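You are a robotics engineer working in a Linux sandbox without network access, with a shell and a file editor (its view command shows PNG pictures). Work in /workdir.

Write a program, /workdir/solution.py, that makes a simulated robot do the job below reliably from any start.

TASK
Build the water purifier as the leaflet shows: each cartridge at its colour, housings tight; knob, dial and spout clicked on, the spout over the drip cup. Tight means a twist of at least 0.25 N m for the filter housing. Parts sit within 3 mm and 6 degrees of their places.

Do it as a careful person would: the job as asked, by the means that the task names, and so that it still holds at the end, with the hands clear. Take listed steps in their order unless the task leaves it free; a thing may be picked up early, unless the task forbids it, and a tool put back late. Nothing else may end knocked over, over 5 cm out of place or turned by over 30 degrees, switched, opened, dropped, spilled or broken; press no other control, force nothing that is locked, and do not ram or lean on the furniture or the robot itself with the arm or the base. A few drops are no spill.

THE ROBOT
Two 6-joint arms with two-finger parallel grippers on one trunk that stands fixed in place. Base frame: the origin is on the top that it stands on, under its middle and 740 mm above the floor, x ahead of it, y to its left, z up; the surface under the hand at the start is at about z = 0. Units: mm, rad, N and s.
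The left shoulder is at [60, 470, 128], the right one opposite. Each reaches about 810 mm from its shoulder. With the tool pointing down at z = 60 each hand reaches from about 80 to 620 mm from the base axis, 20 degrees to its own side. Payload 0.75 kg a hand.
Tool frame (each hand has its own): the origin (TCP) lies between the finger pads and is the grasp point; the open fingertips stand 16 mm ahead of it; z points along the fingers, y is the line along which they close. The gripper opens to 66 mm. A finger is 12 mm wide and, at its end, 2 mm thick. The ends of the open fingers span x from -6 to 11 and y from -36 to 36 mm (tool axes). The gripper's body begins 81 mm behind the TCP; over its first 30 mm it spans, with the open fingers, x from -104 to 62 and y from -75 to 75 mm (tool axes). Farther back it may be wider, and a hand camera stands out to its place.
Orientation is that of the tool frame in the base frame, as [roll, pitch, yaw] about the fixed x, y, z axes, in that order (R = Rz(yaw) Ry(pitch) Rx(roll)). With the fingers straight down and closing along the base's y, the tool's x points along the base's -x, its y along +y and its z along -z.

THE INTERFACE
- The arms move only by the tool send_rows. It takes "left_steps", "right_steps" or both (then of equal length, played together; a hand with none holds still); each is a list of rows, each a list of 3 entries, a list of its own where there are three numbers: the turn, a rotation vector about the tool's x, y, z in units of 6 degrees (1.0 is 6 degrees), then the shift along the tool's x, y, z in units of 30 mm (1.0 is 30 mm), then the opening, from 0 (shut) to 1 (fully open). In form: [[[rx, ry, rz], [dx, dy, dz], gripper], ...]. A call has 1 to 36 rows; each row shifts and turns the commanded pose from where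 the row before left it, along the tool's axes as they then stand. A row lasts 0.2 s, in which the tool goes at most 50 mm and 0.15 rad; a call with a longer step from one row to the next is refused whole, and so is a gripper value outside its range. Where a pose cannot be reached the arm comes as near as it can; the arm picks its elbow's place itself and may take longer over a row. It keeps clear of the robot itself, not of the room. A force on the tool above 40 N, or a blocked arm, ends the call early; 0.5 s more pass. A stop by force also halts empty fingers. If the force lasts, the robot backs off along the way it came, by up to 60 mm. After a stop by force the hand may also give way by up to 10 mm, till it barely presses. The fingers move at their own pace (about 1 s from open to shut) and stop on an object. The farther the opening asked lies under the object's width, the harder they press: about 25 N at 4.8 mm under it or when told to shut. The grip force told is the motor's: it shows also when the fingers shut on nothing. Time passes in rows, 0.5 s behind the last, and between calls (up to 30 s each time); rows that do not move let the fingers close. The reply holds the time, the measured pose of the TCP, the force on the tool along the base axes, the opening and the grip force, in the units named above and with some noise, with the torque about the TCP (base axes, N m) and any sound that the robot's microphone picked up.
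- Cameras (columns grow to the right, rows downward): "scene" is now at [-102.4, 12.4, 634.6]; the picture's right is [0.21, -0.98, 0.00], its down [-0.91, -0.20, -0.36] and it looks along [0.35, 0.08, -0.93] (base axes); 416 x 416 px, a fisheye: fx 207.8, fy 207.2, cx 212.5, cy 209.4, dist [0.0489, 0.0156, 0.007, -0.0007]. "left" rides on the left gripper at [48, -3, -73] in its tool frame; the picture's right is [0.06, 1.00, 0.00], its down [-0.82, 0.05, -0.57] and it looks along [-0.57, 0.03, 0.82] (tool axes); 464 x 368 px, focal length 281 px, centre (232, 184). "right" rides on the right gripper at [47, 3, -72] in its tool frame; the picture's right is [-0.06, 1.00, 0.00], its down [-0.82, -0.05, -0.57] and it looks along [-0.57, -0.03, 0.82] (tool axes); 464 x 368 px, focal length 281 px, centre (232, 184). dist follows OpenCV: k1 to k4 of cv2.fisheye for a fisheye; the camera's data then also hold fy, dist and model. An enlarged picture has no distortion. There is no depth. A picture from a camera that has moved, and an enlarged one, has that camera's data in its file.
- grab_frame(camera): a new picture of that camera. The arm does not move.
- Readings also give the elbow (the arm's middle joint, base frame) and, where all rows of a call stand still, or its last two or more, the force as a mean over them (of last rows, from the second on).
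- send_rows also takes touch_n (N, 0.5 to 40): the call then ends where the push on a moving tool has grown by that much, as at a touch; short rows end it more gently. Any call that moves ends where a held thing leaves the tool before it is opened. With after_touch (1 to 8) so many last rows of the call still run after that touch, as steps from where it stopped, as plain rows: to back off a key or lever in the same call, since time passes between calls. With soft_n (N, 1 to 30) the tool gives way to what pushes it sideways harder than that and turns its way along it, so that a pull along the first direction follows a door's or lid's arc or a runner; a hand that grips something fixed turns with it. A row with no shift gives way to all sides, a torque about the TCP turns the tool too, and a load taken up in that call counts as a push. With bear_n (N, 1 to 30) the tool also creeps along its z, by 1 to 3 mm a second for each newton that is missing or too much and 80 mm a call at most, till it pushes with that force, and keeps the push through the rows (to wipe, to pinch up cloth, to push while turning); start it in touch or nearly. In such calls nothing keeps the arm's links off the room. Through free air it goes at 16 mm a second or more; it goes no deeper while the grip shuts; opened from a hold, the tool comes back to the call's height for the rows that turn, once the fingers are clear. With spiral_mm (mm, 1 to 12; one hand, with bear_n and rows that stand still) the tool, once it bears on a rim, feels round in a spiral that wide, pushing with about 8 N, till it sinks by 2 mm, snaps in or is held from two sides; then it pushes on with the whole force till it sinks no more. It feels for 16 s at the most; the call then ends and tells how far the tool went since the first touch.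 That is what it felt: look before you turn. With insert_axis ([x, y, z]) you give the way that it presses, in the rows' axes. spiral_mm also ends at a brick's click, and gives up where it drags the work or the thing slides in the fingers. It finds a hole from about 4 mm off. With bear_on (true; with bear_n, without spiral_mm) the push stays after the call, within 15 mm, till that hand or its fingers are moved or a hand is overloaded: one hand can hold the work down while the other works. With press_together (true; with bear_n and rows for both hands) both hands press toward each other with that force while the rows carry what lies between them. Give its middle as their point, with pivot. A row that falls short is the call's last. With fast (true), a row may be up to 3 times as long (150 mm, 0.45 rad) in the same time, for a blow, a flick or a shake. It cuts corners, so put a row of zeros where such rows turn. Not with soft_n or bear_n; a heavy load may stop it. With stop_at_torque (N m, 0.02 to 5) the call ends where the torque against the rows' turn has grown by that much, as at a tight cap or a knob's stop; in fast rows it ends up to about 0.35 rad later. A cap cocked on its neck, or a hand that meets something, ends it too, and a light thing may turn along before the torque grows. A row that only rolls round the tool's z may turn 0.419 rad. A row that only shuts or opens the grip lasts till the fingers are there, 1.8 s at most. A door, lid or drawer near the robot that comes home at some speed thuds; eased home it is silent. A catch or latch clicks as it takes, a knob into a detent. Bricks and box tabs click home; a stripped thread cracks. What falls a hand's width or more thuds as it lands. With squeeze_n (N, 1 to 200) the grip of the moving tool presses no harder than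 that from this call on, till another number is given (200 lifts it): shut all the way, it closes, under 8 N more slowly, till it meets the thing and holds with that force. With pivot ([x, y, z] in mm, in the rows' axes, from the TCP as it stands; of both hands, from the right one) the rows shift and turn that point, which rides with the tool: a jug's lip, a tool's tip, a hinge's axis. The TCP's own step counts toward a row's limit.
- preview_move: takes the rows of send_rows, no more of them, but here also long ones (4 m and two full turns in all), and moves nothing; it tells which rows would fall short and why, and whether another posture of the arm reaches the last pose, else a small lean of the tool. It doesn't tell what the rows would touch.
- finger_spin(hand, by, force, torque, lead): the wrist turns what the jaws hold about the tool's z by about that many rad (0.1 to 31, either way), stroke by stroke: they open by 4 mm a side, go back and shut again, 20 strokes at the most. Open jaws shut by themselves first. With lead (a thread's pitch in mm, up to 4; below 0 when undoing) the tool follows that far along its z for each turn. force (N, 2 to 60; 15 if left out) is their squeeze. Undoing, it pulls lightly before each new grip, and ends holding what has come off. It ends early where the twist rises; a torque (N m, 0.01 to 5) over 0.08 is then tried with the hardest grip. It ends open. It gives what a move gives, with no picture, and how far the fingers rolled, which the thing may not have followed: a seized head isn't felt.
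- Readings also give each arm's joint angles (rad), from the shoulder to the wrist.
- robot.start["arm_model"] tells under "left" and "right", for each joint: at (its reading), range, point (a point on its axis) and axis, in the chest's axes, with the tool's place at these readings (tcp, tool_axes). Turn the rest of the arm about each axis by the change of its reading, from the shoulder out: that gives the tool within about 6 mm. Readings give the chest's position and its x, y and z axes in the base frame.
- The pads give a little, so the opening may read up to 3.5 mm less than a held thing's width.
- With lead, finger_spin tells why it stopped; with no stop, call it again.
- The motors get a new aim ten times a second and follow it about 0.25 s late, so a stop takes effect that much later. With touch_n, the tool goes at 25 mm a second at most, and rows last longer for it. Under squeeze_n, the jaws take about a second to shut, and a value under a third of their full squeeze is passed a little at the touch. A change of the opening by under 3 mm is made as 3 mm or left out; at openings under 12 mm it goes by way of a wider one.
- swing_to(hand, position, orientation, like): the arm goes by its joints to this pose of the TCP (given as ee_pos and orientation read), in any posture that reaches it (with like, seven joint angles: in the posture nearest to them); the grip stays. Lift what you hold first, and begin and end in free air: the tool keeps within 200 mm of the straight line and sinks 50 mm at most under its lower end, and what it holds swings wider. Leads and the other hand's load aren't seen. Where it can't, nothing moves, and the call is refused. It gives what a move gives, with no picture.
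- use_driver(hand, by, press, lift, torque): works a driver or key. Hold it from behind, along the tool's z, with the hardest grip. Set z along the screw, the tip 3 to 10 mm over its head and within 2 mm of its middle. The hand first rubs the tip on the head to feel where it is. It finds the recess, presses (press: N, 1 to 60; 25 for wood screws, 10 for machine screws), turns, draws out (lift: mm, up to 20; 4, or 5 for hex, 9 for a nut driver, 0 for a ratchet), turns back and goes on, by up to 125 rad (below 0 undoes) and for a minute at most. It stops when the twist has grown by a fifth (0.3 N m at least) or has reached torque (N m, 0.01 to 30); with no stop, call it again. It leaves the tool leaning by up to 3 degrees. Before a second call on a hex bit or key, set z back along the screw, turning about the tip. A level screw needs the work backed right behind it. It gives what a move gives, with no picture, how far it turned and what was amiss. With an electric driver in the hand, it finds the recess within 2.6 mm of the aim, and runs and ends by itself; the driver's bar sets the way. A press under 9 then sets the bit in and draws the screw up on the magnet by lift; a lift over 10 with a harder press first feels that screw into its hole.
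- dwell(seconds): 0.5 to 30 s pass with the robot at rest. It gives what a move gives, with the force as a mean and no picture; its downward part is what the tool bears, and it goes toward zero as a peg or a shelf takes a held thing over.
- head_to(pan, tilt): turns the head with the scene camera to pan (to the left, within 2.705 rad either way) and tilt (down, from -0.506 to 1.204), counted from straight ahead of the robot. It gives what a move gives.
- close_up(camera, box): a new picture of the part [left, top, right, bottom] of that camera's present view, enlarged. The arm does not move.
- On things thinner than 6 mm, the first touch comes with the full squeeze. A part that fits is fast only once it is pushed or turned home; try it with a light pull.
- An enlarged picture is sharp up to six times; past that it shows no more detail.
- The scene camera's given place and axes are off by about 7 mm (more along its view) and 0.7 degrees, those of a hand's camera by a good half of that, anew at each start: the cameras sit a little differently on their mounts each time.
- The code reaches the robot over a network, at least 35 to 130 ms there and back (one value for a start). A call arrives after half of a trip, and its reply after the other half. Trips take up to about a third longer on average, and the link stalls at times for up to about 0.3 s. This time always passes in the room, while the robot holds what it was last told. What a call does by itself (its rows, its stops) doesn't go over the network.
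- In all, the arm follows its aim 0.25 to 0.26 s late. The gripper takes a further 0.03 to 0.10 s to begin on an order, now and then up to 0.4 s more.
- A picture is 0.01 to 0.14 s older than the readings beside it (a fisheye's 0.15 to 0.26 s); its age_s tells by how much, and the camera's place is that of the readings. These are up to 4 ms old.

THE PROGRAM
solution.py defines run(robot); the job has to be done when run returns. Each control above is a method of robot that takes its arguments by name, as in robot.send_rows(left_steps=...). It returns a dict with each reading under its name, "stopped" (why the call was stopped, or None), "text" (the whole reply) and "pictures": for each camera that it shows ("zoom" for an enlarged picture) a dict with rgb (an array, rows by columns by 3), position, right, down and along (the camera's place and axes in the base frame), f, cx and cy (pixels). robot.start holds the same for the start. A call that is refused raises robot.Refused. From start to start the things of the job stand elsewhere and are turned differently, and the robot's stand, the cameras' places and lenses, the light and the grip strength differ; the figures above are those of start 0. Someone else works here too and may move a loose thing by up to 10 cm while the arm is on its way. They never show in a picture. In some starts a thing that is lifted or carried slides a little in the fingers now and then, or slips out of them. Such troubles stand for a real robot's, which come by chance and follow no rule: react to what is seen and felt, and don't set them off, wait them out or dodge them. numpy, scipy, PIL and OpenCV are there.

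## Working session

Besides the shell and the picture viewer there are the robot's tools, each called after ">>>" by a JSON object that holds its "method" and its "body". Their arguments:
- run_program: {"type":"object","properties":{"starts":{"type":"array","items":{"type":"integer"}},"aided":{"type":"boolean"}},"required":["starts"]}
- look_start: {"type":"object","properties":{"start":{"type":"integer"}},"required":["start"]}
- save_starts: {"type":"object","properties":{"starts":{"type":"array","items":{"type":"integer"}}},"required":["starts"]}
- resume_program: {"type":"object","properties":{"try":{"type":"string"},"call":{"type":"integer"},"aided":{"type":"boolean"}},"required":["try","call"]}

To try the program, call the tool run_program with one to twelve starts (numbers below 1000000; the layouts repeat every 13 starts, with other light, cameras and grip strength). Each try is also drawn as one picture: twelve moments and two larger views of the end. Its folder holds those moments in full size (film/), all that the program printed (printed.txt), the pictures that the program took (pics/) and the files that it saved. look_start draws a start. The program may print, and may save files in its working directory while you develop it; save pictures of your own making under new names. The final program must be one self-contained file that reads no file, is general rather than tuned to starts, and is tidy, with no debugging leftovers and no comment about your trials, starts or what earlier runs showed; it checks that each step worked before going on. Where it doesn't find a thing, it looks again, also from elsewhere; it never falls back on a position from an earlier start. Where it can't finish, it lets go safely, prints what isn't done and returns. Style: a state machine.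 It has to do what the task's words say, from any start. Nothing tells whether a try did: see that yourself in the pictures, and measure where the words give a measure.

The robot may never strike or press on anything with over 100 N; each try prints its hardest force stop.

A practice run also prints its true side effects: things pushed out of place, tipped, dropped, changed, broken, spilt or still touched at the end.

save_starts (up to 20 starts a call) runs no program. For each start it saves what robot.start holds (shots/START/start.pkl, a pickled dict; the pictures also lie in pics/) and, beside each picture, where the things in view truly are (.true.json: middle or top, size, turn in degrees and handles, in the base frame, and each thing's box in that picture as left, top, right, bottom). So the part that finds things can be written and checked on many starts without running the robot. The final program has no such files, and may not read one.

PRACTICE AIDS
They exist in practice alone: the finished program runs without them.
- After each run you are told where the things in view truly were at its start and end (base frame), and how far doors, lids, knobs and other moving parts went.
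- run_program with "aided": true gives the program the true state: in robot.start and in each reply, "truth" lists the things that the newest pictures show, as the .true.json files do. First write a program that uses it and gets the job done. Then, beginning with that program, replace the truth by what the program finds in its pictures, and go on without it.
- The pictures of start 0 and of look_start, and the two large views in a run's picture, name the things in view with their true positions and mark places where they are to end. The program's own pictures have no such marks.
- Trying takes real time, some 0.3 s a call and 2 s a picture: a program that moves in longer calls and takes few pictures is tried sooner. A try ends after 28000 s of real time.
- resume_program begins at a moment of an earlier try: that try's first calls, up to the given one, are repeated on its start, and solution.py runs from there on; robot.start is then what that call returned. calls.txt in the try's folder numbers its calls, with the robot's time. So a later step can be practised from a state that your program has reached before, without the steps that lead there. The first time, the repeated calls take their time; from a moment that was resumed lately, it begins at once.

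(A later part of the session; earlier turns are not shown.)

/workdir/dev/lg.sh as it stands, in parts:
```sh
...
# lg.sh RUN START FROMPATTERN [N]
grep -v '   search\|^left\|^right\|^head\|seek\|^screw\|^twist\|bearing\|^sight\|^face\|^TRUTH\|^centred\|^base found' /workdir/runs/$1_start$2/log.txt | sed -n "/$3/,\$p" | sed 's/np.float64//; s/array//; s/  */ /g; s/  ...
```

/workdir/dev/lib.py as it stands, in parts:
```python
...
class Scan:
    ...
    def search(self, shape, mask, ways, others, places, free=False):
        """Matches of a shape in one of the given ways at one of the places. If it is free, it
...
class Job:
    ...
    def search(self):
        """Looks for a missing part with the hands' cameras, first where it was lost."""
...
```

>>> {"method": "run_program", "body": {"starts": [83,84,85,86,87,88,90,91,92], "aided": true}}

```text
start 83: the program ran to its end; ended at 2162 s after 1099 calls; force stops 0; side effects: none; picture: runs/057_start83/film.png
truly, at the start (base frame, mm): purifier base middle [401.0, -55.0, 28.0], turned -103.0 degrees; sealing ring middle [362.0, 173.0, 17.0], turned -90.0 degrees; sediment cartridge middle [377.0, -386.0, 48.0], turned -158.0 degrees; sealing ring middle [362.0, 263.0, 17.0], turned -90.0 degrees; carbon cartridge middle [348.0, -519.0, 48.0], turned -57.0 degrees; sealing ring middle [361.0, 353.0, 17.0], turned -90.0 degrees; membrane cartridge middle [426.0, -316.0, 48.0], turned -80.0 degrees; spout collar middle [189.0, 72.0, 5.0], turned 56.0 degrees; drip cup middle [198.0, -135.0, 11.0], turned -42.0 degrees; drip grille middle [600.0, 370.0, 5.0], turned -138.0 degrees; filter housing middle [535.0, -316.0, 29.0], turned -65.0 degrees; filter housing middle [501.0, -413.0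, 29.0], turned 177.0 degrees; filter housing middle [486.0, -531.0, 29.0], turned -98.0 degrees; swan-neck spout middle [326.0, -274.0, 73.0], turned -90.0 degrees; flow knob middle [205.0, -48.0, 10.0], turned 6.0 degrees; month dial middle [237.0, -251.0, 7.0], turned 8.0 degrees
truly, at the end (base frame, mm): purifier base middle [400.0, -55.0, 28.0], turned -103.0 degrees; sealing ring middle [422.0, -115.0, 29.0], turned 108.0 degrees; sediment cartridge middle [460.0, 49.0, 90.0], turned -100.0 degrees; sealing ring middle [441.0, -32.0, 29.0], turned -158.0 degrees; carbon cartridge middle [440.0, -32.0, 90.0], turned -3.0 degrees; sealing ring middle [460.0, 49.0, 29.0], turned -114.0 degrees; membrane cartridge middle [422.0, -114.0, 90.0], turned -64.0 degrees; spout collar middle [189.0, 72.0, 5.0], turned 56.0 degrees; drip cup middle [198.0, -135.0, 11.0], turned -42.0 degrees; drip grille middle [600.0, 370.0, 5.0], turned -138.0 degrees; filter housing middle [421.0, -114.0, 88.0], turned -156.0 degrees; filter housing middle [460.0, 50.0, 87.0], turned 62.0 degrees; filter housing middle [441.0, -32.0, 87.0], turned 32.0 degrees; swan-neck spout middle [326.0, -274.0, 73.0], turned -90.0 degrees; flow knob middle [205.0, -48.0, 10.0], turned 6.0 degrees; month dial middle [237.0, -251.0, 7.0], turned 8.0 degrees
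setback: the filter housing 3 does not take the thread
setback: the filter housing 3 is not where it was
setback: the filter housing 3 is not where it was
setback: the filter housing 3 is not to be seen
setback: the filter housing 3 is not where it was
setback: the filter housing 3 is not to be seen
setback: the filter housing 3 is not where it was
setback: the filter housing 3 is not where it was
setback: the filter housing 3 is not where it was
setback: the filter housing 3 is not to be seen
setback: the filter housing 3 is not where it was
setback: the filter housing 3 is not where it was
setback: the filter housing 3 is not where it was
setback: the filter housing 3 is not where it was
setback: the filter housing 3 is not where it was
setback: the filter housing 3 is not where it was
setback: the filter housing 3 is not to be seen
setback: the filter housing 3 is not where it was
setback: the filter housing 3 is not where it was
setback: the filter housing 3 is not where it was
setback: the filter housing 3 is not where it was
setback: the filter housing 3 is not where it was
setback: the filter housing 3 is not where it was
setback: the filter housing 3 is not to be seen
setback: the filter housing 3 is not where it was
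setback: the filter housing 3 is not where it was
setback: the filter housing 3 is not where it was
setback: the filter housing 3 is not where it was
setback: the filter housing 3 is not where it was
not done: filter housing 3, month dial, flow knob, drip cup, drip grille, spout collar, spout

start 84: the program ran to its end; ended at 1517 s after 975 calls; force stops 0; side effects: none; picture: runs/057_start84/film.png
truly, at the start (base frame, mm): purifier base middle [387.0, -44.0, 28.0], turned -82.0 degrees; sealing ring middle [392.0, 214.0, 17.0], turned -85.0 degrees; sediment cartridge middle [337.0, -382.0, 48.0], turned 146.0 degrees; sealing ring middle [384.0, 304.0, 17.0], turned -85.0 degrees; carbon cartridge middle [254.0, -598.0, 48.0], turned -47.0 degrees; sealing ring middle [376.0, 394.0, 17.0], turned -85.0 degrees; membrane cartridge middle [273.0, -380.0, 48.0], turned -94.0 degrees; spout collar middle [174.0, 41.0, 5.0], turned 81.0 degrees; drip cup middle [565.0, -440.0, 11.0], turned -61.0 degrees; drip grille middle [177.0, 168.0, 5.0], turned 68.0 degrees; filter housing middle [535.0, -332.0, 29.0], turned -180.0 degrees; filter housing middle [419.0, -380.0, 29.0], turned 82.0 degrees; filter housing middle [365.0, -561.0, 29.0], turned 51.0 degrees; swan-neck spout middle [228.0, -272.0, 73.0], turned -85.0 degrees; flow knob middle [197.0, -358.0, 10.0], turned 136.0 degrees; month dial middle [217.0, -85.0, 7.0], turned 123.0 degrees
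truly, at the end (base frame, mm): purifier base middle [386.0, -43.0, 28.0], turned -82.0 degrees; sealing ring middle [427.0, -90.0, 29.0], turned 145.0 degrees; sediment cartridge middle [403.0, 76.0, 90.0], turned 31.0 degrees; sealing ring middle [415.0, -7.0, 29.0], turned -121.0 degrees; carbon cartridge middle [415.0, -8.0, 90.0], turned 66.0 degrees; membrane cartridge middle [427.0, -91.0, 90.0], turned -88.0 degrees; spout collar middle [439.0, -164.0, 31.0], turned 53.0 degrees; drip cup middle [367.0, -169.0, 37.0], turned -151.0 degrees; drip grille middle [367.0, -170.0, 47.0], turned -17.0 degrees; filter housing middle [403.0, 76.0, 87.0], turned 17.0 degrees; filter housing middle [428.0, -91.0, 87.0], turned -162.0 degrees; filter housing middle [415.0, -7.0, 87.0], turned 69.0 degrees; swan-neck spout middle [408.0, -168.0, 99.0], turned -82.0 degrees; flow knob middle [350.0, -98.0, 39.0], turned 0.0 degrees; month dial middle [326.0, 65.0, 36.0], turned 65.0 degrees; ribbed board middle [384.0, 304.0, 7.0], turned -85.0 degrees
setback: the sealing ring 1 has slid in the fingers
the purifier is built

start 85: the program ran to its end; ended at 1658 s after 1013 calls; force stops 0; side effects: none; picture: runs/057_start85/film.png
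truly, at the start (base frame, mm): purifier base middle [266.0, 8.0, 28.0], turned -170.0 degrees; sealing ring middle [353.0, 317.0, 17.0], turned -81.0 degrees; sediment cartridge middle [373.0, -270.0, 48.0], turned -103.0 degrees; sealing ring middle [338.0, 406.0, 17.0], turned -81.0 degrees; carbon cartridge middle [311.0, -445.0, 48.0], turned 77.0 degrees; sealing ring middle [324.0, 495.0, 17.0], turned -81.0 degrees; membrane cartridge middle [475.0, -229.0, 48.0], turned -67.0 degrees; spout collar middle [225.0, 378.0, 5.0], turned 157.0 degrees; drip cup middle [196.0, -198.0, 11.0], turned -99.0 degrees; drip grille middle [485.0, 167.0, 5.0], turned -178.0 degrees; filter housing middle [502.0, -117.0, 29.0], turned -102.0 degrees; filter housing middle [623.0, -239.0, 29.0], turned -51.0 degrees; filter housing middle [463.0, -360.0, 57.0], turned -124.0 degrees; swan-neck spout middle [316.0, -147.0, 73.0], turned -109.0 degrees; flow knob middle [215.0, -303.0, 10.0], turned -153.0 degrees; month dial middle [199.0, -410.0, 7.0], turned -120.0 degrees
truly, at the end (base frame, mm): purifier base middle [266.0, 8.0, 28.0], turned -170.0 degrees; sediment cartridge middle [385.0, -5.0, 90.0], turned -81.0 degrees; sealing ring middle [303.0, -21.0, 29.0], turned -179.0 degrees; carbon cartridge middle [302.0, -20.0, 90.0], turned 130.0 degrees; sealing ring middle [220.0, -36.0, 29.0], turned -69.0 degrees; membrane cartridge middle [220.0, -35.0, 90.0], turned -70.0 degrees; spout collar middle [147.0, -49.0, 31.0], turned -179.0 degrees; drip cup middle [138.0, 22.0, 37.0], turned -84.0 degrees; drip grille middle [138.0, 22.0, 47.0], turned 100.0 degrees; filter housing middle [385.0, -5.0, 87.0], turned 104.0 degrees; filter housing middle [220.0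, -35.0, 87.0], turned 40.0 degrees; filter housing middle [303.0, -20.0, 87.0], turned 127.0 degrees; swan-neck spout middle [141.0, -18.0, 99.0], turned -169.0 degrees; flow knob middle [210.0, 42.0, 39.0], turned -137.0 degrees; month dial middle [372.0, 71.0, 36.0], turned 122.0 degrees; ribbed board middle [338.0, 407.0, 7.0], turned -81.0 degrees
setback: the sealing ring 2 is not in the fingers
setback: the drip cup has slid in the fingers
the purifier is built

start 86: the program ran to its end; ended at 1727 s after 995 calls; force stops 0; side effects: none; picture: runs/057_start86/film.png
truly, at the start (base frame, mm): purifier base middle [265.0, 42.0, 28.0], turned -179.0 degrees; sealing ring middle [303.0, 270.0, 17.0], turned -61.0 degrees; sediment cartridge middle [181.0, -259.0, 48.0], turned -74.0 degrees; sealing ring middle [259.0, 348.0, 17.0], turned -61.0 degrees; carbon cartridge middle [310.0, -446.0, 48.0], turned 37.0 degrees; sealing ring middle [215.0, 427.0, 17.0], turned -61.0 degrees; membrane cartridge middle [257.0, -288.0, 48.0], turned -115.0 degrees; spout collar middle [217.0, 168.0, 5.0], turned -49.0 degrees; drip cup middle [215.0, -374.0, 11.0], turned 154.0 degrees; drip grille middle [396.0, 353.0, 5.0], turned -85.0 degrees; filter housing middle [383.0, -158.0, 29.0], turned -57.0 degrees; filter housing middle [429.0, -303.0, 29.0], turned 160.0 degrees; filter housing middle [444.0, -401.0, 57.0], turned -96.0 degrees; swan-neck spout middle [251.0, -159.0, 73.0], turned -117.0 degrees; flow knob middle [281.0, -84.0, 10.0], turned 46.0 degrees; month dial middle [127.0, -136.0, 7.0], turned 40.0 degrees
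truly, at the end (base frame, mm): purifier base middle [265.0, 42.0, 28.0], turned -179.0 degrees; sediment cartridge middle [380.0, 9.0, 90.0], turned -139.0 degrees; carbon cartridge middle [296.0, 9.0, 90.0], turned 145.0 degrees; sealing ring middle [213.0, 8.0, 29.0], turned -6.0 degrees; membrane cartridge middle [212.0, 8.0, 90.0], turned 180.0 degrees; spout collar middle [217.0, 168.0, 5.0], turned -49.0 degrees; drip cup middle [-4.0, 181.0, 11.0], turned 137.0 degrees; drip grille middle [138.0, 78.0, 31.0], turned -18.0 degrees; filter housing middle [213.0, 8.0, 87.0], turned 154.0 degrees; filter housing middle [381.0, 10.0, 87.0], turned 80.0 degrees; filter housing middle [297.0, 9.0, 87.0], turned 164.0 degrees; swan-neck spout middle [251.0, -159.0, 73.0], turned -117.0 degrees; flow knob middle [216.0, 86.0, 39.0], turned 5.0 degrees; month dial middle [380.0, 88.0, 36.0], turned 135.0 degrees; ribbed board middle [254.0, 347.0, 7.0], turned -60.0 degrees; peg block middle [271.0, -169.0, 14.0], turned -117.0 degrees
setback: the sealing ring 1 has slid in the fingers
setback: the drip grille has not stayed where it was put
setback: the drip grille is not where it was
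setback: the drip grille is not in the fingers
setback: the drip grille does not sit right
setback: the drip grille is not in the fingers
setback: the drip grille is not in the fingers
setback: the drip grille is not in the fingers
setback: the drip grille is not in the fingers
setback: the drip grille is not in the fingers
not done: drip grille, spout collar, spout

start 87: the program ran to its end; ended at 1464 s after 878 calls; force stops 0; side effects: none; picture: runs/057_start87/film.png
truly, at the start (base frame, mm): purifier base middle [327.0, -36.0, 28.0], turned 3.0 degrees; sealing ring middle [423.0, 181.0, 17.0], turned -95.0 degrees; sediment cartridge middle [316.0, -404.0, 48.0], turned -72.0 degrees; sealing ring middle [432.0, 271.0, 17.0], turned -95.0 degrees; carbon cartridge middle [255.0, -433.0, 48.0], turned -88.0 degrees; sealing ring middle [440.0, 360.0, 17.0], turned -95.0 degrees; membrane cartridge middle [317.0, -299.0, 48.0], turned 81.0 degrees; spout collar middle [310.0, 142.0, 5.0], turned 127.0 degrees; drip cup middle [235.0, -280.0, 11.0], turned -179.0 degrees; drip grille middle [223.0, 337.0, 5.0], turned -138.0 degrees; filter housing middle [346.0, -172.0, 57.0], turned -97.0 degrees; filter housing middle [421.0, -318.0, 29.0], turned -98.0 degrees; filter housing middle [405.0, -482.0, 29.0], turned -176.0 degrees; swan-neck spout middle [229.0, -182.0, 73.0], turned -103.0 degrees; flow knob middle [513.0, -340.0, 10.0], turned -134.0 degrees; month dial middle [136.0, -244.0, 7.0], turned -30.0 degrees
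truly, at the end (base frame, mm): purifier base middle [327.0, -36.0, 28.0], turned 3.0 degrees; sealing ring middle [379.0, 0.0, 29.0], turned -117.0 degrees; sediment cartridge middle [211.0, -9.0, 90.0], turned -96.0 degrees; sealing ring middle [294.0, -4.0, 29.0], turned -169.0 degrees; carbon cartridge middle [294.0, -5.0, 90.0], turned -40.0 degrees; membrane cartridge middle [378.0, 0.0, 90.0], turned 92.0 degrees; spout collar middle [452.0, 5.0, 31.0], turned -152.0 degrees; drip cup middle [452.0, -67.0, 37.0], turned 161.0 degrees; drip grille middle [452.0, -68.0, 47.0], turned -136.0 degrees; filter housing middle [294.0, -4.0, 87.0], turned 108.0 degrees; filter housing middle [211.0, -9.0, 87.0], turned 89.0 degrees; filter housing middle [378.0, 0.0, 87.0], turned 160.0 degrees; swan-neck spout middle [452.0, -26.0, 99.0], turned -1.0 degrees; flow knob middle [379.0, -78.0, 39.0], turned -84.0 degrees; month dial middle [215.0, -87.0, 36.0], turned -11.0 degrees; ribbed board middle [432.0, 271.0, 7.0], turned -95.0 degrees
setback: the filter housing 3 is not where it was
the purifier is built

start 88: the program ran to its end; ended at 2250 s after 1190 calls; force stops 0; side effects: none; picture: runs/057_start88/film.png
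truly, at the start (base frame, mm): purifier base middle [305.0, 68.0, 28.0], turned -3.0 degrees; sealing ring middle [462.0, 265.0, 17.0], turned -77.0 degrees; sediment cartridge middle [375.0, -313.0, 48.0], turned -88.0 degrees; sealing ring middle [442.0, 353.0, 17.0], turned -77.0 degrees; carbon cartridge middle [326.0, -443.0, 48.0], turned -117.0 degrees; sealing ring middle [422.0, 441.0, 17.0], turned -77.0 degrees; membrane cartridge middle [371.0, -222.0, 48.0], turned 86.0 degrees; spout collar middle [253.0, 446.0, 5.0], turned -11.0 degrees; drip cup middle [203.0, -216.0, 11.0], turned -138.0 degrees; drip grille middle [299.0, 204.0, 5.0], turned 65.0 degrees; filter housing middle [500.0, -178.0, 29.0], turned 170.0 degrees; filter housing middle [488.0, -312.0, 29.0], turned -92.0 degrees; filter housing middle [496.0, -487.0, 29.0], turned -178.0 degrees; swan-neck spout middle [363.0, -109.0, 73.0], turned -97.0 degrees; flow knob middle [314.0, -228.0, 10.0], turned 9.0 degrees; month dial middle [68.0, -322.0, 7.0], turned -11.0 degrees
truly, at the end (base frame, mm): purifier base middle [305.0, 69.0, 28.0], turned -4.0 degrees; sealing ring middle [276.0, 105.0, 29.0], turned -130.0 degrees; sediment cartridge middle [193.0, 111.0, 90.0], turned -104.0 degrees; sealing ring middle [192.0, 110.0, 29.0], turned 63.0 degrees; carbon cartridge middle [277.0, 105.0, 90.0], turned -44.0 degrees; sealing ring middle [360.0, 99.0, 29.0], turned -120.0 degrees; membrane cartridge middle [360.0, 99.0, 90.0], turned 112.0 degrees; spout collar middle [434.0, 94.0, 31.0], turned 36.0 degrees; drip cup middle [426.0, 25.0, 37.0], turned -135.0 degrees; drip grille middle [426.0, 25.0, 47.0], turned -168.0 degrees; filter housing middle [360.0, 99.0, 87.0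], turned -159.0 degrees; filter housing middle [277.0, 105.0, 87.0], turned -175.0 degrees; filter housing middle [193.0, 110.0, 87.0], turned 93.0 degrees; swan-neck spout middle [431.0, 63.0, 99.0], turned -5.0 degrees; flow knob middle [351.0, 21.0, 39.0], turned 38.0 degrees; month dial middle [187.0, 32.0, 36.0], turned -115.0 degrees
setback: the filter housing 2 is not where it was
setback: the filter housing 1 does not take the thread
setback: the filter housing 1 is not where it was
setback: the filter housing 1 does not take the thread
the purifier is built

start 90: the program ran to its end; ended at 1490 s after 937 calls; force stops 0; side effects: none; picture: runs/057_start90/film.png
truly, at the start (base frame, mm): purifier base middle [424.0, -43.0, 28.0], turned 98.0 degrees; sealing ring middle [274.0, 148.0, 17.0], turned -87.0 degrees; sediment cartridge middle [298.0, -483.0, 48.0], turned -101.0 degrees; sealing ring middle [269.0, 238.0, 17.0], turned -87.0 degrees; carbon cartridge middle [311.0, -578.0, 48.0], turned -4.0 degrees; sealing ring middle [264.0, 328.0, 17.0], turned -87.0 degrees; membrane cartridge middle [314.0, -375.0, 48.0], turned 105.0 degrees; spout collar middle [180.0, 143.0, 5.0], turned 23.0 degrees; drip cup middle [164.0, -221.0, 11.0], turned 129.0 degrees; drip grille middle [357.0, 350.0, 5.0], turned 14.0 degrees; filter housing middle [475.0, -280.0, 29.0], turned -10.0 degrees; filter housing middle [427.0, -392.0, 57.0], turned -115.0 degrees; filter housing middle [573.0, -452.0, 29.0], turned -19.0 degrees; swan-neck spout middle [326.0, -274.0, 73.0], turned -90.0 degrees; flow knob middle [282.0, -130.0, 10.0], turned 156.0 degrees; month dial middle [394.0, -515.0, 7.0], turned 173.0 degrees
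truly, at the end (base frame, mm): purifier base middle [422.0, -41.0, 28.0], turned 98.0 degrees; sealing ring middle [381.0, 6.0, 29.0], turned -86.0 degrees; sediment cartridge middle [405.0, -160.0, 90.0], turned -59.0 degrees; sealing ring middle [393.0, -77.0, 29.0], turned -132.0 degrees; carbon cartridge middle [394.0, -76.0, 90.0], turned 70.0 degrees; membrane cartridge middle [381.0, 7.0, 90.0], turned 143.0 degrees; spout collar middle [370.0, 80.0, 31.0], turned 87.0 degrees; drip cup middle [440.0, 85.0, 37.0], turned 159.0 degrees; drip grille middle [439.0, 85.0, 47.0], turned 47.0 degrees; filter housing middle [381.0, 6.0, 87.0], turned 25.0 degrees; filter housing middle [393.0, -77.0, 87.0], turned 98.0 degrees; filter housing middle [405.0, -160.0, 87.0], turned 106.0 degrees; swan-neck spout middle [401.0, 86.0, 99.0], turned 101.0 degrees; flow knob middle [459.0, 13.0, 39.0], turned 107.0 degrees; month dial middle [482.0, -149.0, 36.0], turned 146.0 degrees; peg block middle [347.0, -275.0, 14.0], turned -90.0 degrees
the purifier is built

start 91: the program ran to its end; ended at 1681 s after 1063 calls; force stops 0; side effects: none; picture: runs/057_start91/film.png
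truly, at the start (base frame, mm): purifier base middle [273.0, 33.0, 28.0], turned 156.0 degrees; sealing ring middle [377.0, 315.0, 17.0], turned -79.0 degrees; sediment cartridge middle [318.0, -372.0, 48.0], turned -26.0 degrees; sealing ring middle [360.0, 403.0, 17.0], turned -79.0 degrees; carbon cartridge middle [261.0, -470.0, 48.0], turned -103.0 degrees; sealing ring middle [343.0, 492.0, 17.0], turned -79.0 degrees; membrane cartridge middle [395.0, -259.0, 48.0], turned 60.0 degrees; spout collar middle [248.0, 264.0, 5.0], turned -68.0 degrees; drip cup middle [196.0, -228.0, 11.0], turned 112.0 degrees; drip grille middle [494.0, 448.0, 5.0], turned -50.0 degrees; filter housing middle [464.0, -160.0, 29.0], turned -14.0 degrees; filter housing middle [493.0, -298.0, 57.0], turned -85.0 degrees; filter housing middle [445.0, -403.0, 29.0], turned -160.0 degrees; swan-neck spout middle [313.0, -147.0, 73.0], turned -104.0 degrees; flow knob middle [80.0, -260.0, 10.0], turned 38.0 degrees; month dial middle [193.0, -303.0, 7.0], turned 97.0 degrees
truly, at the end (base frame, mm): purifier base middle [272.0, 32.0, 28.0], turned 156.0 degrees; sediment cartridge middle [364.0, -47.0, 90.0], turned 9.0 degrees; sealing ring middle [210.0, 23.0, 29.0], turned -74.0 degrees; carbon cartridge middle [286.0, -12.0, 90.0], turned -41.0 degrees; sealing ring middle [287.0, -12.0, 29.0], turned 175.0 degrees; membrane cartridge middle [210.0, 22.0, 90.0], turned 39.0 degrees; spout collar middle [142.0, 52.0, 31.0], turned 48.0 degrees; drip cup middle [175.0, 114.0, 37.0], turned 30.0 degrees; drip grille middle [175.0, 115.0, 47.0], turned -68.0 degrees; filter housing middle [210.0, 22.0, 87.0], turned 39.0 degrees; filter housing middle [287.0, -12.0, 87.0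], turned 171.0 degrees; filter housing middle [363.0, -46.0, 87.0], turned 141.0 degrees; swan-neck spout middle [157.0, 80.0, 99.0], turned 152.0 degrees; flow knob middle [246.0, 92.0, 39.0], turned -134.0 degrees; month dial middle [395.0, 25.0, 36.0], turned 56.0 degrees; ribbed board middle [359.0, 403.0, 7.0], turned -79.0 degrees
setback: the drip grille does not sit right
setback: no hand can bring the drip grille to its place
setback: the drip grille does not sit right
setback: the spout is not where it was
the purifier is built

start 92: the program ran to its end; ended at 1656 s after 1057 calls; force stops 0; side effects: none; picture: runs/057_start92/film.png
truly, at the start (base frame, mm): purifier base middle [243.0, -9.0, 28.0], turned 87.0 degrees; sealing ring middle [394.0, 170.0, 17.0], turned -93.0 degrees; sediment cartridge middle [324.0, -387.0, 48.0], turned -77.0 degrees; sealing ring middle [399.0, 260.0, 17.0], turned -93.0 degrees; carbon cartridge middle [311.0, -448.0, 48.0], turned -93.0 degrees; sealing ring middle [405.0, 350.0, 17.0], turned -93.0 degrees; membrane cartridge middle [344.0, -317.0, 48.0], turned 93.0 degrees; spout collar middle [487.0, -50.0, 5.0], turned 112.0 degrees; drip cup middle [196.0, -439.0, 11.0], turned 104.0 degrees; drip grille middle [504.0, 209.0, 5.0], turned -167.0 degrees; filter housing middle [457.0, -195.0, 29.0], turned 67.0 degrees; filter housing middle [453.0, -311.0, 29.0], turned 4.0 degrees; filter housing middle [415.0, -480.0, 29.0], turned 157.0 degrees; swan-neck spout middle [291.0, -237.0, 73.0], turned -80.0 degrees; flow knob middle [476.0, -382.0, 10.0], turned 127.0 degrees; month dial middle [126.0, -290.0, 7.0], turned 80.0 degrees
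truly, at the end (base frame, mm): purifier base middle [244.0, -8.0, 28.0], turned 87.0 degrees; sediment cartridge middle [205.0, -121.0, 90.0], turned -68.0 degrees; sealing ring middle [213.0, 46.0, 29.0], turned -7.0 degrees; carbon cartridge middle [209.0, -38.0, 90.0], turned -28.0 degrees; membrane cartridge middle [213.0, 46.0, 90.0], turned -165.0 degrees; spout collar middle [216.0, 121.0, 31.0], turned 95.0 degrees; drip cup middle [286.0, 112.0, 37.0], turned 42.0 degrees; drip grille middle [286.0, 111.0, 47.0], turned -133.0 degrees; filter housing middle [212.0, 46.0, 87.0], turned 143.0 degrees; filter housing middle [204.0, -121.0, 87.0], turned 124.0 degrees; filter housing middle [208.0, -37.0, 87.0], turned 77.0 degrees; swan-neck spout middle [247.0, 118.0, 99.0], turned 86.0 degrees; flow knob middle [290.0, 39.0, 39.0], turned 83.0 degrees; month dial middle [282.0, -125.0, 36.0], turned -9.0 degrees; ribbed board middle [399.0, 260.0, 7.0], turned -93.0 degrees; peg block middle [315.0, -234.0, 14.0], turned -80.0 degrees
setback: the left arm was stopped: stopped in row 6 (left hand): the held thing left the tool; the commanded pose is now the measured one
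setback: the left arm was stopped: stopped in row 7 (left hand): the held thing left the tool; the commanded pose is now the measured one
setback: the sealing ring 3 is not in the fingers
setback: the drip grille does not sit right
setback: no hand can bring the drip grille to its place
the purifier is built
```

```bash
cd /workdir/dev; grep -n 'PLAN filter housing 3' -A75 /workdir/runs/057_start83/log.txt | grep -v '   seek\|   search' | sed 's/np.float64//; s/array//; s/  */ /g; s/ real [0-9]*//; s/stopped in row/row/; s/the commanded pose.*got//' | cut -c1-190
```

```text
586:PLAN filter housing 3 right merit 1.47 seat leans 54 37 from [ 506.83 -264.28 28.85] truth [ 1.6 -1.2 -0.7 90.5 91. ]
587--- 540 approach 905
588--- 542 locate 914
590-sight filter housing 3 found 0.64/0.72 w0.62 vis 1.00 [ 0.61 0.28 0.67 1.4 -0.87 -0.03] truth [ 3.6 -1.8 -1.4 91.2 91. ]
591--- 544 grasp 914
592-grasp err 0.9 opening 53.6 force 32.8 shift [-1.28 0.04 -0.2 ]
593--- 548 lift 922
594--- 549 bring 924
595--- 550 align 930
596-base found 0.74 vis 0.39 [-0.08 -0.1 0.42 0.17 -0.61 -0.2 ] sd [0.14 0.21 0.44]
597-base found 0.00 vis 0.00 [0. 0. 0. 0. 0. 0.] sd [1.2 1.2 0.71]
599-grip 0.47/0.53 vis 0.75 [ 0.85 0.14 0.79 -0.35 -0.92 1.01] opening 53.6 truth [ 0.4 -0.7 0.4 1.1 1. ] before [ 1.9 -0.1 1.4 0.4 1. ]
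600--- 556 insert 941
601-centred 0.2 [ 0.14 -0.12 109.95]
602-down to 99 [-0.6 -1.3 98.06] [-0.5, -0.2, -2.5]
603-centred 1.1 [ 0.08 0.63 18.46]
604-down to 8 [ 1.24 1.46 12.65] [3.5, 1.9, 2.4]
605-down to 8 [ 1.17 1.59 12.65] [8.2, 4.9, 3.4]
606--- 571 release 964
607--- 573 inspect 968
608-TRUTH filter housing 3 [53. 34.] z[31.0, 144.0] tilt 0 yaw 55 ; [-116. 35.] z[31.0, 144.0] tilt 0 yaw 165 ; [-32. 35.] z[31.0, 144.0] tilt 0 yaw 135 base [400.0, -55.0, 28.0] -103.0
609--- 573 choose 968
610--- 573 seize 968
611-stroke right 37 [ 416.58 -112.49 140. ] 0.0 door 0.0 0.0 0.25516663498330155
612--- 578 screw 983
613-screw None turned 4.72 [0.16, -0.12, -0.01] 53.6
614--- 584 screw 1007
615-screw None turned 9.42 [-0.18, 0.1, -0.05] 53.2
616--- 590 screw 1029
617-screw None turned 14.13 [0.2, -0.16, 0.07] 53.2
618--- 596 screw 1051
619- ! 598 row 9 (right hand): the torque grew by the amount asked; the commanded pose is now the measured one []
620-twist [-0.09, -0.06, 0.05] -2.480915019107456
621-twist [-0.12, 0.19, 0.04] -2.4554462334265583
622-twist [0.12, -0.13, 0.07] -2.4323382310769364
623-screw row 9 (right hand): the torque grew by the amount asked; the commanded pose is now the measured one turned 14.44 [0.12, -0.13, 0.07] 53.6
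624--- 605 screw 1065
625-screw None turned 19.16 [0.15, -0.17, -0.02] 53.6
626--- 614 screw 1120
627-screw None turned 23.87 [0.08, 0.0, 0.05] 53.6
628--- 623 screw 1169
629-screw None turned 28.58 [0.28, -0.21, 0.04] 53.6
630--- 632 screw 1219
631-screw None turned 33.29 [0.03, -0.01, 0.09] 53.6
632-TROUBLE screw the filter housing 3 does not take the thread
633--- 639 retreat 1257
634--- 644 choose 1271
635--- 644 survey 1271
636-head base 0.90 0.63 [ 0.07 -0.25 0.62 -0.56 -0.04 -0.09]
637--- 653 plan 1278
638:PLAN filter housing 3 right merit 2.02 seat leans 8 8 from [ 416.58 -112.49 41. ] truth [ 1.2 -0.5 9.5 0. 0. ]
639--- 653 approach 1278
640--- 655 locate 1285
642-sight filter housing 3 found 0.49/0.50 w0.29 vis 0.70 [-0. -0.14 0.02 -3.43 -0.72 -8.92] truth [-2.4 -1.2 0.6 0.1 0. ]
643-TROUBLE locate the filter housing 3 is not where it was
644--- 657 retreat 1285
645--- 659 choose 1288
646--- 659 survey 1288
647-head base 0.90 0.63 [ 0.07 -0.25 0.61 -0.59 -0.02 -0.04]
650-BENCH off [('filter housing 3', ([ 58.8, -17.1, -59.2, 90. , 0. ]))]
651--- 668 visit 1292
652--- 669 review 1302
654-sight filter housing 3 found 0.19/0.18 w0.09 vis 0.62 [ 0.04 0.19 6.24 -2.26 2.73 1.52] truth [ 57.8 -8.4 -57.9 90.2 0. ]
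656-sight filter housing 3 found 0.14/0.12 w0.04 vis 0.65 [ 0.5 3.06 -1.56 3.86 3.56 0.27] truth [ 62.2 -15. -62. 93. 0. ]
658-sight filter housing 3 found 0.34/0.36 w0.06 vis 0.56 [ -8.17 -29.89 17.82 -6.43 -9.44 -13.62] truth [ 46.9 -8. -44.1 59.4 0. ]
659-fallen: level 0.15 leaning 0.11 [ 57.8 -8.4 -57.9 90.2 0. ] [ 46.9 -8. -44.1 59.4 0. ]
660-TROUBLE review the filter housing 3 is not where it was
661--- 671 retreat 1302
662--- 673 choose 1307
663--- 673 survey 1307
664-head base 0.90 0.63 [ 0.07 -0.23 0.62 -0.58 -0.02 -0.06]
668-BENCH off [('filter housing 3', None)]
669--- 682 search 1310
677-TROUBLE search the filter housing 3 is not to be seen
678--- 696 retreat 1378
679--- 696 choose 1378
680--- 696 survey 1378
681-head base 0.90 0.63 [ 0.08 -0.24 0.63 -0.56 -0.02 -0.08]
685-BENCH off [('filter housing 3', ([ 56.7, -16.8, -59.3, 90. , 0. ]))]
686--- 705 visit 1385
687--- 706 review 1396
689-sight filter housing 3 found 0.19/0.18 w0.09 vis 0.62 [ 0.06 0.28 6.76 2.87 3.1 -4.23] truth [ 60.9 -7.2 -63.7 90.3 0. ]
691-sight filter housing 3 found 0.19/0.18 w0.10 vis 0.60 [ 0.05 0.26 8.7 -13.29 1.04 -2.57] truth [ 53.4 -8.8 -62. 90.3 0. ]
693-sight filter housing 3 found 0.13/0.12 w0.03 vis 0.63 [ 0.18 -0.07 -0.85 2.29 1.25 0.58] truth [ 58.8 -16.3 -58.7 90. 0. ]
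695-sight filter housing 3 found 0.21/0.19 w0.09 vis 0.67 [ -3.02 -7.85 11.56 -8.46 0.74 -11.46] truth [ 58.6 -6.3 -62.4 81.6 0. ]
697-sight filter housing 3 found 0.29/0.28 w0.09 vis 0.54 [ -9.94 -27.93 8.46 0.21 -3.63 -15.56] truth [ 51.7 -10.1 -47.2 60.7 0. ]
698-fallen: level 0.18 leaning 0.17 [ 53.4 -8.8 -62. 90.3 0. ] [ 51.7 -10.1 -47.2 60.7 0. ]
699-TROUBLE review the filter housing 3 is not where it was
700--- 708 retreat 1396
701--- 710 choose 1401
702--- 710 survey 1401
703-head base 0.90 0.63 [ 0.09 -0.24 0.63 -0.54 -0.03 -0.11]
706-BENCH off [('filter housing 3', None)]
707--- 719 search 1405
```

```bash
cd /workdir/dev; cat > h1.py <<'EOF'
import glob,re,sys
for d in sorted(glob.glob('/workdir/runs/0[45][0-9]_start*')):
    if int(d.split('/')[-1][:3])<int(sys.argv[1]): continue
    try: log=open(d+'/log.txt').read()
    except: continue
    for m in re.finditer(r'PLAN (filter housing \d) \w+ merit \S+ seat leans (\d+ \d+)(.*?)(?=\nPLAN|\Z)',log,re.S):
        b=m.group(3)
        if ' seize' not in b: continue
        down=re.findall(r'down to 8 \[(.*?)\] \[(.*?)\]',b); tr=re.search(r'TRUTH filter housing \d (.*?) base',b)
        want={'1':-32,'2':-116,'3':53}[m.group(1)[-1]]
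        z=[x for x in re.findall(r'\[\s*(-?\d+)\.\s+(-?\d+)\.\] z\[(\S+), \S+\] tilt (\d+)',tr.group(1)) if abs(int(x[0])-want)<10] if tr else []
        turned=re.findall(r'turned (\S+)',b); bad=re.findall(r'TROUBLE (.*)',b)
        z0=z[0] if z else None
        if bad or not z0 or abs(float(z0[2])-41)>0.5 or len(sys.argv)>2: print(d.split('/')[-1],m.group(1)[-1],m.group(2),z0,[(' '.join(a.split()),f.split()[-1]) for a,f in down[-1:]],turned[-1:],[x[-25:] for x in bad[:1]])
        else: print('.',end='')
EOF
python3 h1.py 44 | cut -c1-220
```

```text
046_start64 2 8 8 None [('-0.11 -0.48 10.77', '1.1')] ['15.91'] []
046_start64 1 8 85 ('-32', '34', '31.0', '0') [('-1.45 -0.29 10.64', '1.6')] ['15.89'] []
.046_start65 2 8 8 None [('1.15 -0.26 10.69', '-5.5')] ['16.09'] []
046_start65 1 25 65 ('-32', '34', '31.0', '0') [('0.6 -0.03 12.6', '-1.4')] ['16.14'] []
.046_start66 2 53 37 None [('-0.26 0.8 10.59', '-0.1')] ['15.90'] []
046_start66 1 26 65 ('-32', '34', '31.0', '0') [('-1.41 -0.41 9.82', '0.3')] ['15.83'] []
.046_start67 2 24 24 None [('1.17 0.9 9.53', '-0.1')] ['15.83'] []
046_start67 1 37 37 ('-30', '34', '31.0', '0') [('1.01 0.37 10.3', '-3.6')] ['15.86'] []
.046_start68 2 24 24 None [('0.15 0.44 11.87', '-1.0')] ['15.83'] []
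046_start68 1 59 31 ('-31', '34', '31.0', '0') [('-0.86 0.9 10.36', '0.1')] ['15.86'] []
046_start68 3 43 48 ('58', '36', '42.0', '0') [('0.23 2.28 13.12', '1.9')] ['15.81'] []
046_start69 2 24 24 None [('1.32 0.38 10.83', '1.0')] ['20.42'] []
046_start69 1 54 37 ('-30', '35', '31.0', '0') [('1.07 0.08 10.14', '-1.6')] ['15.82'] []
.046_start70 2 54 37 None [('1.41 0.63 10.29', '-0.9')] ['15.73'] []
046_start70 1 48 43 ('-30', '34', '31.0', '0') [('0.79 0.45 10.38', '0.3')] ['15.77'] []
.046_start71 2 42 48 None [('1.12 1.32 12.52', '-0.7')] ['15.83'] []
046_start71 1 37 37 ('-32', '34', '31.0', '0') [('-0.49 0.17 9.7', '-0.2')] ['15.89'] []
.046_start72 2 9 8 None [('-0.68 -1.57 11.08', '-1.0')] ['15.83'] []
046_start72 1 54 37 ('-32', '34', '31.0', '0') [('1.17 0.72 10.77', '0.0')] ['28.51'] []
.046_start73 2 16 16 None [('-0.49 -2.24 9.92', '0.3')] ['16.11'] []
046_start73 1 42 48 ('-30', '35', '31.0', '0') [('2.83 -0.25 11.53', '1.2')] ['15.95'] []
.052_start5001 2 35 56 None [('-1.18 1.86 11.6', '0.0')] ['15.82'] []
052_start5001 1 59 31 ('-31', '35', '31.0', '0') [('0.8 0.63 11.19', '-0.2')] ['16.76'] []
052_start5003 2 35 56 None [('1.06 0.99 11.69', '-0.9')] ['16.05'] []
052_start5003 1 48 48 ('-31', '34', '31.0', '0') [('-0.42 2.58 10.89', '-0.3')] ['15.81'] []
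.053_start74 2 8 8 None [('-0.62 0.32 8.81', '-0.6')] ['15.95'] []
053_start74 1 26 65 ('-31', '34', '31.0', '0') [('-0.31 1. 11.23', '0.5')] ['16.39'] []
.053_start75 2 28 65 None [('-0.17 1.57 11.12', '-2.8')] ['16.14'] []
053_start75 1 31 31 ('-31', '33', '31.0', '0') [('2.7 -0.82 9.83', '-4.7')] ['16.13'] []
.053_start76 2 35 56 None [('1.67 0.18 10.63', '0.7')] ['15.76'] []
053_start76 1 44 48 ('-31', '33', '31.0', '0') [('-1.2 2.19 9.68', '2.1')] ['16.01'] []
.053_start77 2 8 8 None [('-0.68 -1.12 10.39', '5.7')] ['15.86'] []
053_start77 1 16 75 ('-30', '35', '31.0', '0') [('-0.32 0.44 9.17', '0.2')] ['15.88'] []
.053_start78 2 8 8 None [('0.2 -1.02 11.01', '-2.4')] ['15.89'] []
053_start78 1 36 56 ('-31', '34', '31.0', '0') [('1.51 -0.71 10.54', '-2.7')] ['15.80'] []
.053_start79 2 47 43 None [('-0.94 0.29 9.78', '0.0')] ['17.12'] []
053_start79 1 28 65 ('-32', '33', '31.0', '0') [('-0.15 1.17 11.74', '2.4')] ['33.04'] [' does not take the thread']
053_start79 1 0 0 ('-31', '34', '31.0', '0') [] ['16.16'] ['e is now the measured one']
053_start79 3 17 16 ('52', '35', '31.0', '0') [('0.11 -0.36 11.86', '-2.9')] ['33.03'] [' does not take the thread']
.053_start80 2 24 24 None [('1.32 1.35 10.82', '2.5')] ['15.85'] []
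053_start80 1 30 31 ('-31', '34', '31.0', '0') [('1.99 0.22 9.65', '0.8')] ['15.88'] []
.053_start81 2 24 24 None [('1.06 1.11 8.36', '-3.2')] ['16.06'] []
053_start81 1 60 31 ('-31', '34', '31.0', '0') [('-0.35 1.16 10.86', '0.4')] ['15.89'] []
.053_start82 2 24 24 None [('1.43 0.72 10.77', '2.5')] ['15.81'] []
053_start82 1 54 37 ('-31', '34', '31.0', '0') [('1.71 1.37 10.37', '2.3')] ['15.81'] []
.057_start83 2 48 43 None [('0.92 -0.39 9.18', '-1.2')] ['15.86'] []
057_start83 1 48 43 ('-30', '34', '31.0', '0') [('1.29 0.7 9.21', '-2.1')] ['15.68'] []
057_start83 3 54 37 ('53', '34', '31.0', '0') [('1.17 1.59 12.65', '3.4')] ['33.29'] [' does not take the thread']
057_start84 2 42 48 None [('1.55 0.78 12.18', '-0.8')] ['15.79'] []
057_start84 1 38 37 ('-30', '35', '31.0', '0') [('1.82 -0.73 8.93', '1.0')] ['15.86'] []
.057_start85 2 8 8 None [('-1.25 0.48 10.12', '1.3')] ['15.92'] []
057_start85 1 54 37 ('-31', '34', '31.0', '0') [('-0.16 1.16 11.99', '-3.2')] ['19.61'] []
.057_start86 2 16 16 None [('1.1 -2.05 9.93', '-7.4')] ['16.12'] []
057_start86 1 42 48 ('-31', '35', '31.0', '0') [('1.58 2.77 12.49', '0.3')] ['16.08'] []
.057_start87 2 8 8 None [('-0.97 2.47 11.89', '-2.8')] ['15.90'] []
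057_start87 1 26 65 ('-31', '34', '31.0', '0') [('-0.19 1.94 11.53', '-0.7')] ['16.39'] []
.057_start88 2 37 56 None [('1.01 2.71 13.12', '1.6')] ['15.86'] []
057_start88 1 37 37 ('-31', '34', '31.0', '0') [('-0.83 -0.65 11.44', '3.2')] ['33.42'] [' does not take the thread']
057_start88 1 16 16 ('-31', '34', '31.0', '0') [] ['33.55'] ['ing 1 is not where it was']
057_start88 1 16 16 ('-30', '34', '31.0', '0') [('1.24 0.37 10.9', '-3.3')] ['16.76'] []
.057_start90 2 8 8 None [('-0.51 -0.82 10.58', '-5.4')] ['15.88'] []
057_start90 1 8 85 ('-32', '34', '31.0', '0') [('0.28 0.18 9.75', '-0.2')] ['15.88'] []
.057_start91 2 8 8 None [('-0.04 -0.38 10.99', '1.9')] ['15.80'] []
057_start91 1 36 56 ('-31', '35', '31.0', '0') [('0.31 -0.68 9.45', '-1.5')] ['15.81'] []
.057_start92 2 47 43 None [('1.39 1.54 11.03', '-0.1')] ['16.31'] []
057_start92 1 26 65 ('-31', '34', '31.0', '0') [('-1.13 -0.63 8.9', '-0.7')] ['16.13'] []
.
```

```bash
cd /workdir/dev; sed -i "s/{'1':-32,'2':-116,'3':53}/{'1':-116,'2':-31,'3':53}/; s/if bad or not z0/if bad or float(turned[-1] if turned else 0)>16.6 or not z0/" h1.py; python3 h1.py 43 | cut -c1-220; grep -n 'TRUTH filter' /workdir/runs/057_start83/log.txt | cut -c1-200
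```

```text
.043_start52 1 25 65 ('-115', '35', '41.0', '0') [('1.05 -0.48 10.73', '-1.1')] ['18.52'] []
.......043_start56 2 24 24 ('-31', '34', '41.0', '0') [('0.15 0.17 9.31', '-6.3')] ['16.32'] ["ve leaves the arm's reach"]
043_start58 2 42 48 ('-30', '35', '41.0', '0') [('1.89 0.41 11.81', '0.5')] ['16.16'] ["ve leaves the arm's reach"]
.043_start59 1 19 85 ('-115', '33', '41.0', '0') [('2.97 0.59 11.05', '-2.7')] ['31.26'] ['far along as the tool got']
.043_start60 1 42 48 ('-115', '34', '41.0', '0') [('3.13 0.24 11.39', '1.4')] ['18.23'] [' housing 1 does not go on']
...043_start63 2 35 56 ('-31', '34', '41.0', '0') [('3.64 2.18 18.29', '-2.5')] ['16.01'] ['far along as the tool got']
..............046_start68 3 43 48 ('58', '36', '42.0', '0') [('0.23 2.28 13.12', '1.9')] ['15.81'] []
046_start69 2 24 24 ('-31', '34', '41.0', '0') [('1.32 0.38 10.83', '1.0')] ['20.42'] []
.........046_start72 1 54 37 ('-115', '33', '31.0', '0') [('1.17 0.72 10.77', '0.0')] ['28.51'] []
.....052_start5001 1 59 31 ('-110', '35', '40.0', '1') [('0.8 0.63 11.19', '-0.2')] ['16.76'] []
.....053_start74 3 25 65 ('53', '34', '41.0', '0') [('-0.99 -0.49 9.59', '-2.3')] ['17.57'] []
............053_start79 2 47 43 ('-32', '33', '41.0', '0') [('-0.94 0.29 9.78', '0.0')] ['17.12'] []
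053_start79 1 28 65 ('-116', '33', '31.0', '0') [('-0.15 1.17 11.74', '2.4')] ['33.04'] [' does not take the thread']
053_start79 1 0 0 ('-115', '34', '41.0', '0') [] ['16.16'] ['e is now the measured one']
053_start79 3 17 16 ('52', '35', '31.0', '0') [('0.11 -0.36 11.86', '-2.9')] ['33.03'] [' does not take the thread']
053_start79 3 24 24 ('53', '34', '41.0', '0') [('-0.31 -0.75 9.95', '3.7')] ['17.61'] []
........053_start82 3 19 85 ('53', '34', '41.0', '0') [('1.16 -0.15 11.7', '0.7')] ['21.82'] []
..057_start83 3 54 37 ('53', '34', '31.0', '0') [('1.17 1.59 12.65', '3.4')] ['33.29'] [' does not take the thread']
..057_start84 3 53 37 ('54', '40', '41.0', '1') [('1.94 1.32 11.44', '6.1')] ['20.69'] []
057_start85 2 8 8 ('-31', '29', '40.0', '1') [('-1.25 0.48 10.12', '1.3')] ['15.92'] []
057_start85 1 54 37 ('-115', '33', '41.0', '0') [('-0.16 1.16 11.99', '-3.2')] ['19.61'] []
.......057_start88 2 37 56 ('-28', '38', '42.0', '0') [('1.01 2.71 13.12', '1.6')] ['15.86'] []
057_start88 1 37 37 ('-114', '34', '31.0', '0') [('-0.83 -0.65 11.44', '3.2')] ['33.42'] [' does not take the thread']
057_start88 1 16 16 ('-115', '35', '31.0', '0') [] ['33.55'] ['ing 1 is not where it was']
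057_start88 1 16 16 ('-115', '34', '41.0', '0') [('1.24 0.37 10.9', '-3.3')] ['16.76'] []
..........
505:TRUTH filter housing 2 [-31.  34.] z[41.0, 154.0] tilt 0 yaw -38 base [401.0, -55.0, 28.0] -103.0
527:TRUTH filter housing 2 [-31.  34.] z[31.0, 144.0] tilt 0 yaw 135 base [401.0, -55.0, 28.0] -103.0
555:TRUTH filter housing 1 [-115.   34.] z[41.0, 154.0] tilt 0 yaw -9 ; [-30.  34.] z[31.0, 144.0] tilt 0 yaw 135 base [401.0, -55.0, 28.0] -103.0
581:TRUTH filter housing 1 [-116.   35.] z[31.0, 144.0] tilt 0 yaw 165 ; [-32.  35.] z[31.0, 144.0] tilt 0 yaw 135 base [400.0, -55.0, 28.0] -103.0
608:TRUTH filter housing 3 [53. 34.] z[31.0, 144.0] tilt 0 yaw 55 ; [-116.   35.] z[31.0, 144.0] tilt 0 yaw 165 ; [-32.  35.] z[31.0, 144.0] tilt 0 yaw 135 base [400.0, -55.0, 28.0] -103.0
```

```bash
cd /workdir/dev; cat /workdir/runs/05[3-7]_start*/log.txt | grep '^sight filter' | sed 's/  */ /g; s/\[ /[/g' | awk '{split($6,a,"/"); t=""; for(i=1;i<=NF;i++) if($i=="truth") {gsub(/\[/,"",$(i+1)); e=sqrt($(i+1)^2+$(i+2)^2+$(i+3)^2)}; printf "%s:%s ", a[2], (e<8?"ok":"BAD")}' | tr ' ' '\n' | sort | uniq -c | awk '{printf "%s x%s  ",$2,$1}'; echo; ls t_*.py; cat t_res*.py | head -30; sed -n 1,173p src/60_survey.py | grep -n 'class Part' ; grep -n 'class Part' -A42 src/20_shapes.py
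```

```text
0.04:BAD x1  0.07:BAD x1  0.09:BAD x1  0.10:BAD x2  0.11:BAD x8  0.12:BAD x8  0.13:BAD x4  0.14:BAD x1  0.15:BAD x1  0.16:BAD x2  0.17:BAD x3  0.18:BAD x13  0.19:BAD x7  0.24:BAD x1  0.25:BAD x2  0.26:BAD x1  0.27:BAD x1  0.28:BAD x1  0.29:BAD x3  0.30:BAD x2  0.31:BAD x1  0.33:BAD x1  0.34:BAD x1  0.35:BAD x3  0.36:BAD x3  0.37:BAD x1  0.40:ok x1  0.41:ok x1  0.48:BAD x1  0.50:ok x1  0.51:ok x1  0.55:BAD x1  0.56:BAD x1  0.56:ok x2  0.57:BAD x1  0.58:BAD x1  0.58:ok x2  0.59:ok x2  0.60:BAD x2  0.60:ok x3  0.61:ok x3  0.63:ok x4  0.64:BAD x1  0.64:ok x1  0.66:BAD x1  0.66:ok x1  0.67:ok x3  0.68:BAD x1  0.68:ok x3  0.69:ok x4  0.70:BAD x1  0.70:ok x5  0.71:BAD x1  0.71:ok x1  0.72:ok x4  0.73:BAD x1  0.73:ok x8  0.74:ok x2  0.75:ok x2  0.77:BAD x1  0.77:ok x4  0.78:ok x3  0.79:ok x2  0.80:ok x2  0.81:ok x4  0.82:ok x1  0.83:BAD x1  0.83:ok x2  0.85:ok x1  0.86:ok x5  0.87:ok x2  0.88:ok x4  0.90:ok x2  0.91:ok x2  0.92:ok x7  0.93:ok x4  0.94:ok x1  0.95:ok x1  0.96:ok x2  0.97:ok x1  0.98:ok x1  0.99:ok x1  
t_cal.py
t_spy.py
340:class Part:
341-    name: str
342-    kind: Kind
343-    colour: tuple
344-    seat: np.ndarray         # where it belongs, in the frame of the purifier's base
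345-    pose: np.ndarray = None  # where it is, if that is known
346-    home: bool = False       # whether it is on its seat
347-    done: bool = False       # whether it is also fast there
348-    losses: tuple = ()       # the poses from which it has gone missing since it was last lifted
349-    leads: tuple = ()        # the poses at which it has been made out since it went missing
350-    rivals: tuple = ()       # other poses that would explain the picture in which it has been made out
351-    fallen: bool = False     # whether it has ever gone missing
352-    tried: tuple = ()        # the tool's poses at the grasps that have failed since it was last lifted
353-    turned: float = 0.0      # how far it has been screwed on
354-    tries: int = 0
355-
356-    @property
357-    def solids(self):
358-        return [solid.placed(self.pose) for solid in self.kind.shape.solids]
359-
360-    def is_like(self, other):
361-        return (self.kind, self.colour) == (other.kind, other.colour)
362-
363-    def lose(self, pose):
364-        self.losses, self.pose, self.home, self.fallen = (*self.losses, pose), None, False, True
365-
366-    def swap(self, twin):
367-        """Lets a part just like this one take its role."""
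368-        for name in ("pose", "losses", "leads", "rivals", "fallen", "tried"):
369-            vars(self)[name], vars(twin)[name] = getattr(twin, name), getattr(self, name)
370-
371-
372-def leaflet_steps():
373-    """The parts in the leaflet's order."""
374-    steps = [(f"sealing ring {i + 1}", SEAL, BLACK, at) for i, at in enumerate(BASE.heads)]
375-    steps += [(f"{name} cartridge", FILTER, colour, at)
376-              for name, colour, at in zip(("sediment", "carbon", "membrane"), (WHITE, BLACK, BLUE), BASE.heads)]
377-    steps += [(f"filter housing {i + 1}", BOWL, CLEAR, BASE.heads[i]) for i in (1, 0, 2)]
378-    steps += [("month dial", MONTH_DIAL, ORANGE, BASE.dial_post), ("flow knob", FLOW_KNOB, BLUE, BASE.knob_post),
379-              ("drip cup", DRIP_CUP, GREY, BASE.seat), ("drip grille", DRIP_GRILLE, PALE, BASE.seat),
380-              ("spout collar", SPOUT_COLLAR, CHROME, BASE.stub), ("spout", SWAN_NECK, CHROME, BASE.stub)]
381-    return [Part(name, kind, colour, pose_of(turn(2, -92 * DEG), at + UP * kind.rest))
382-            for name, kind, colour, at in steps]cat: 't_res*.py': No such file or directory
```

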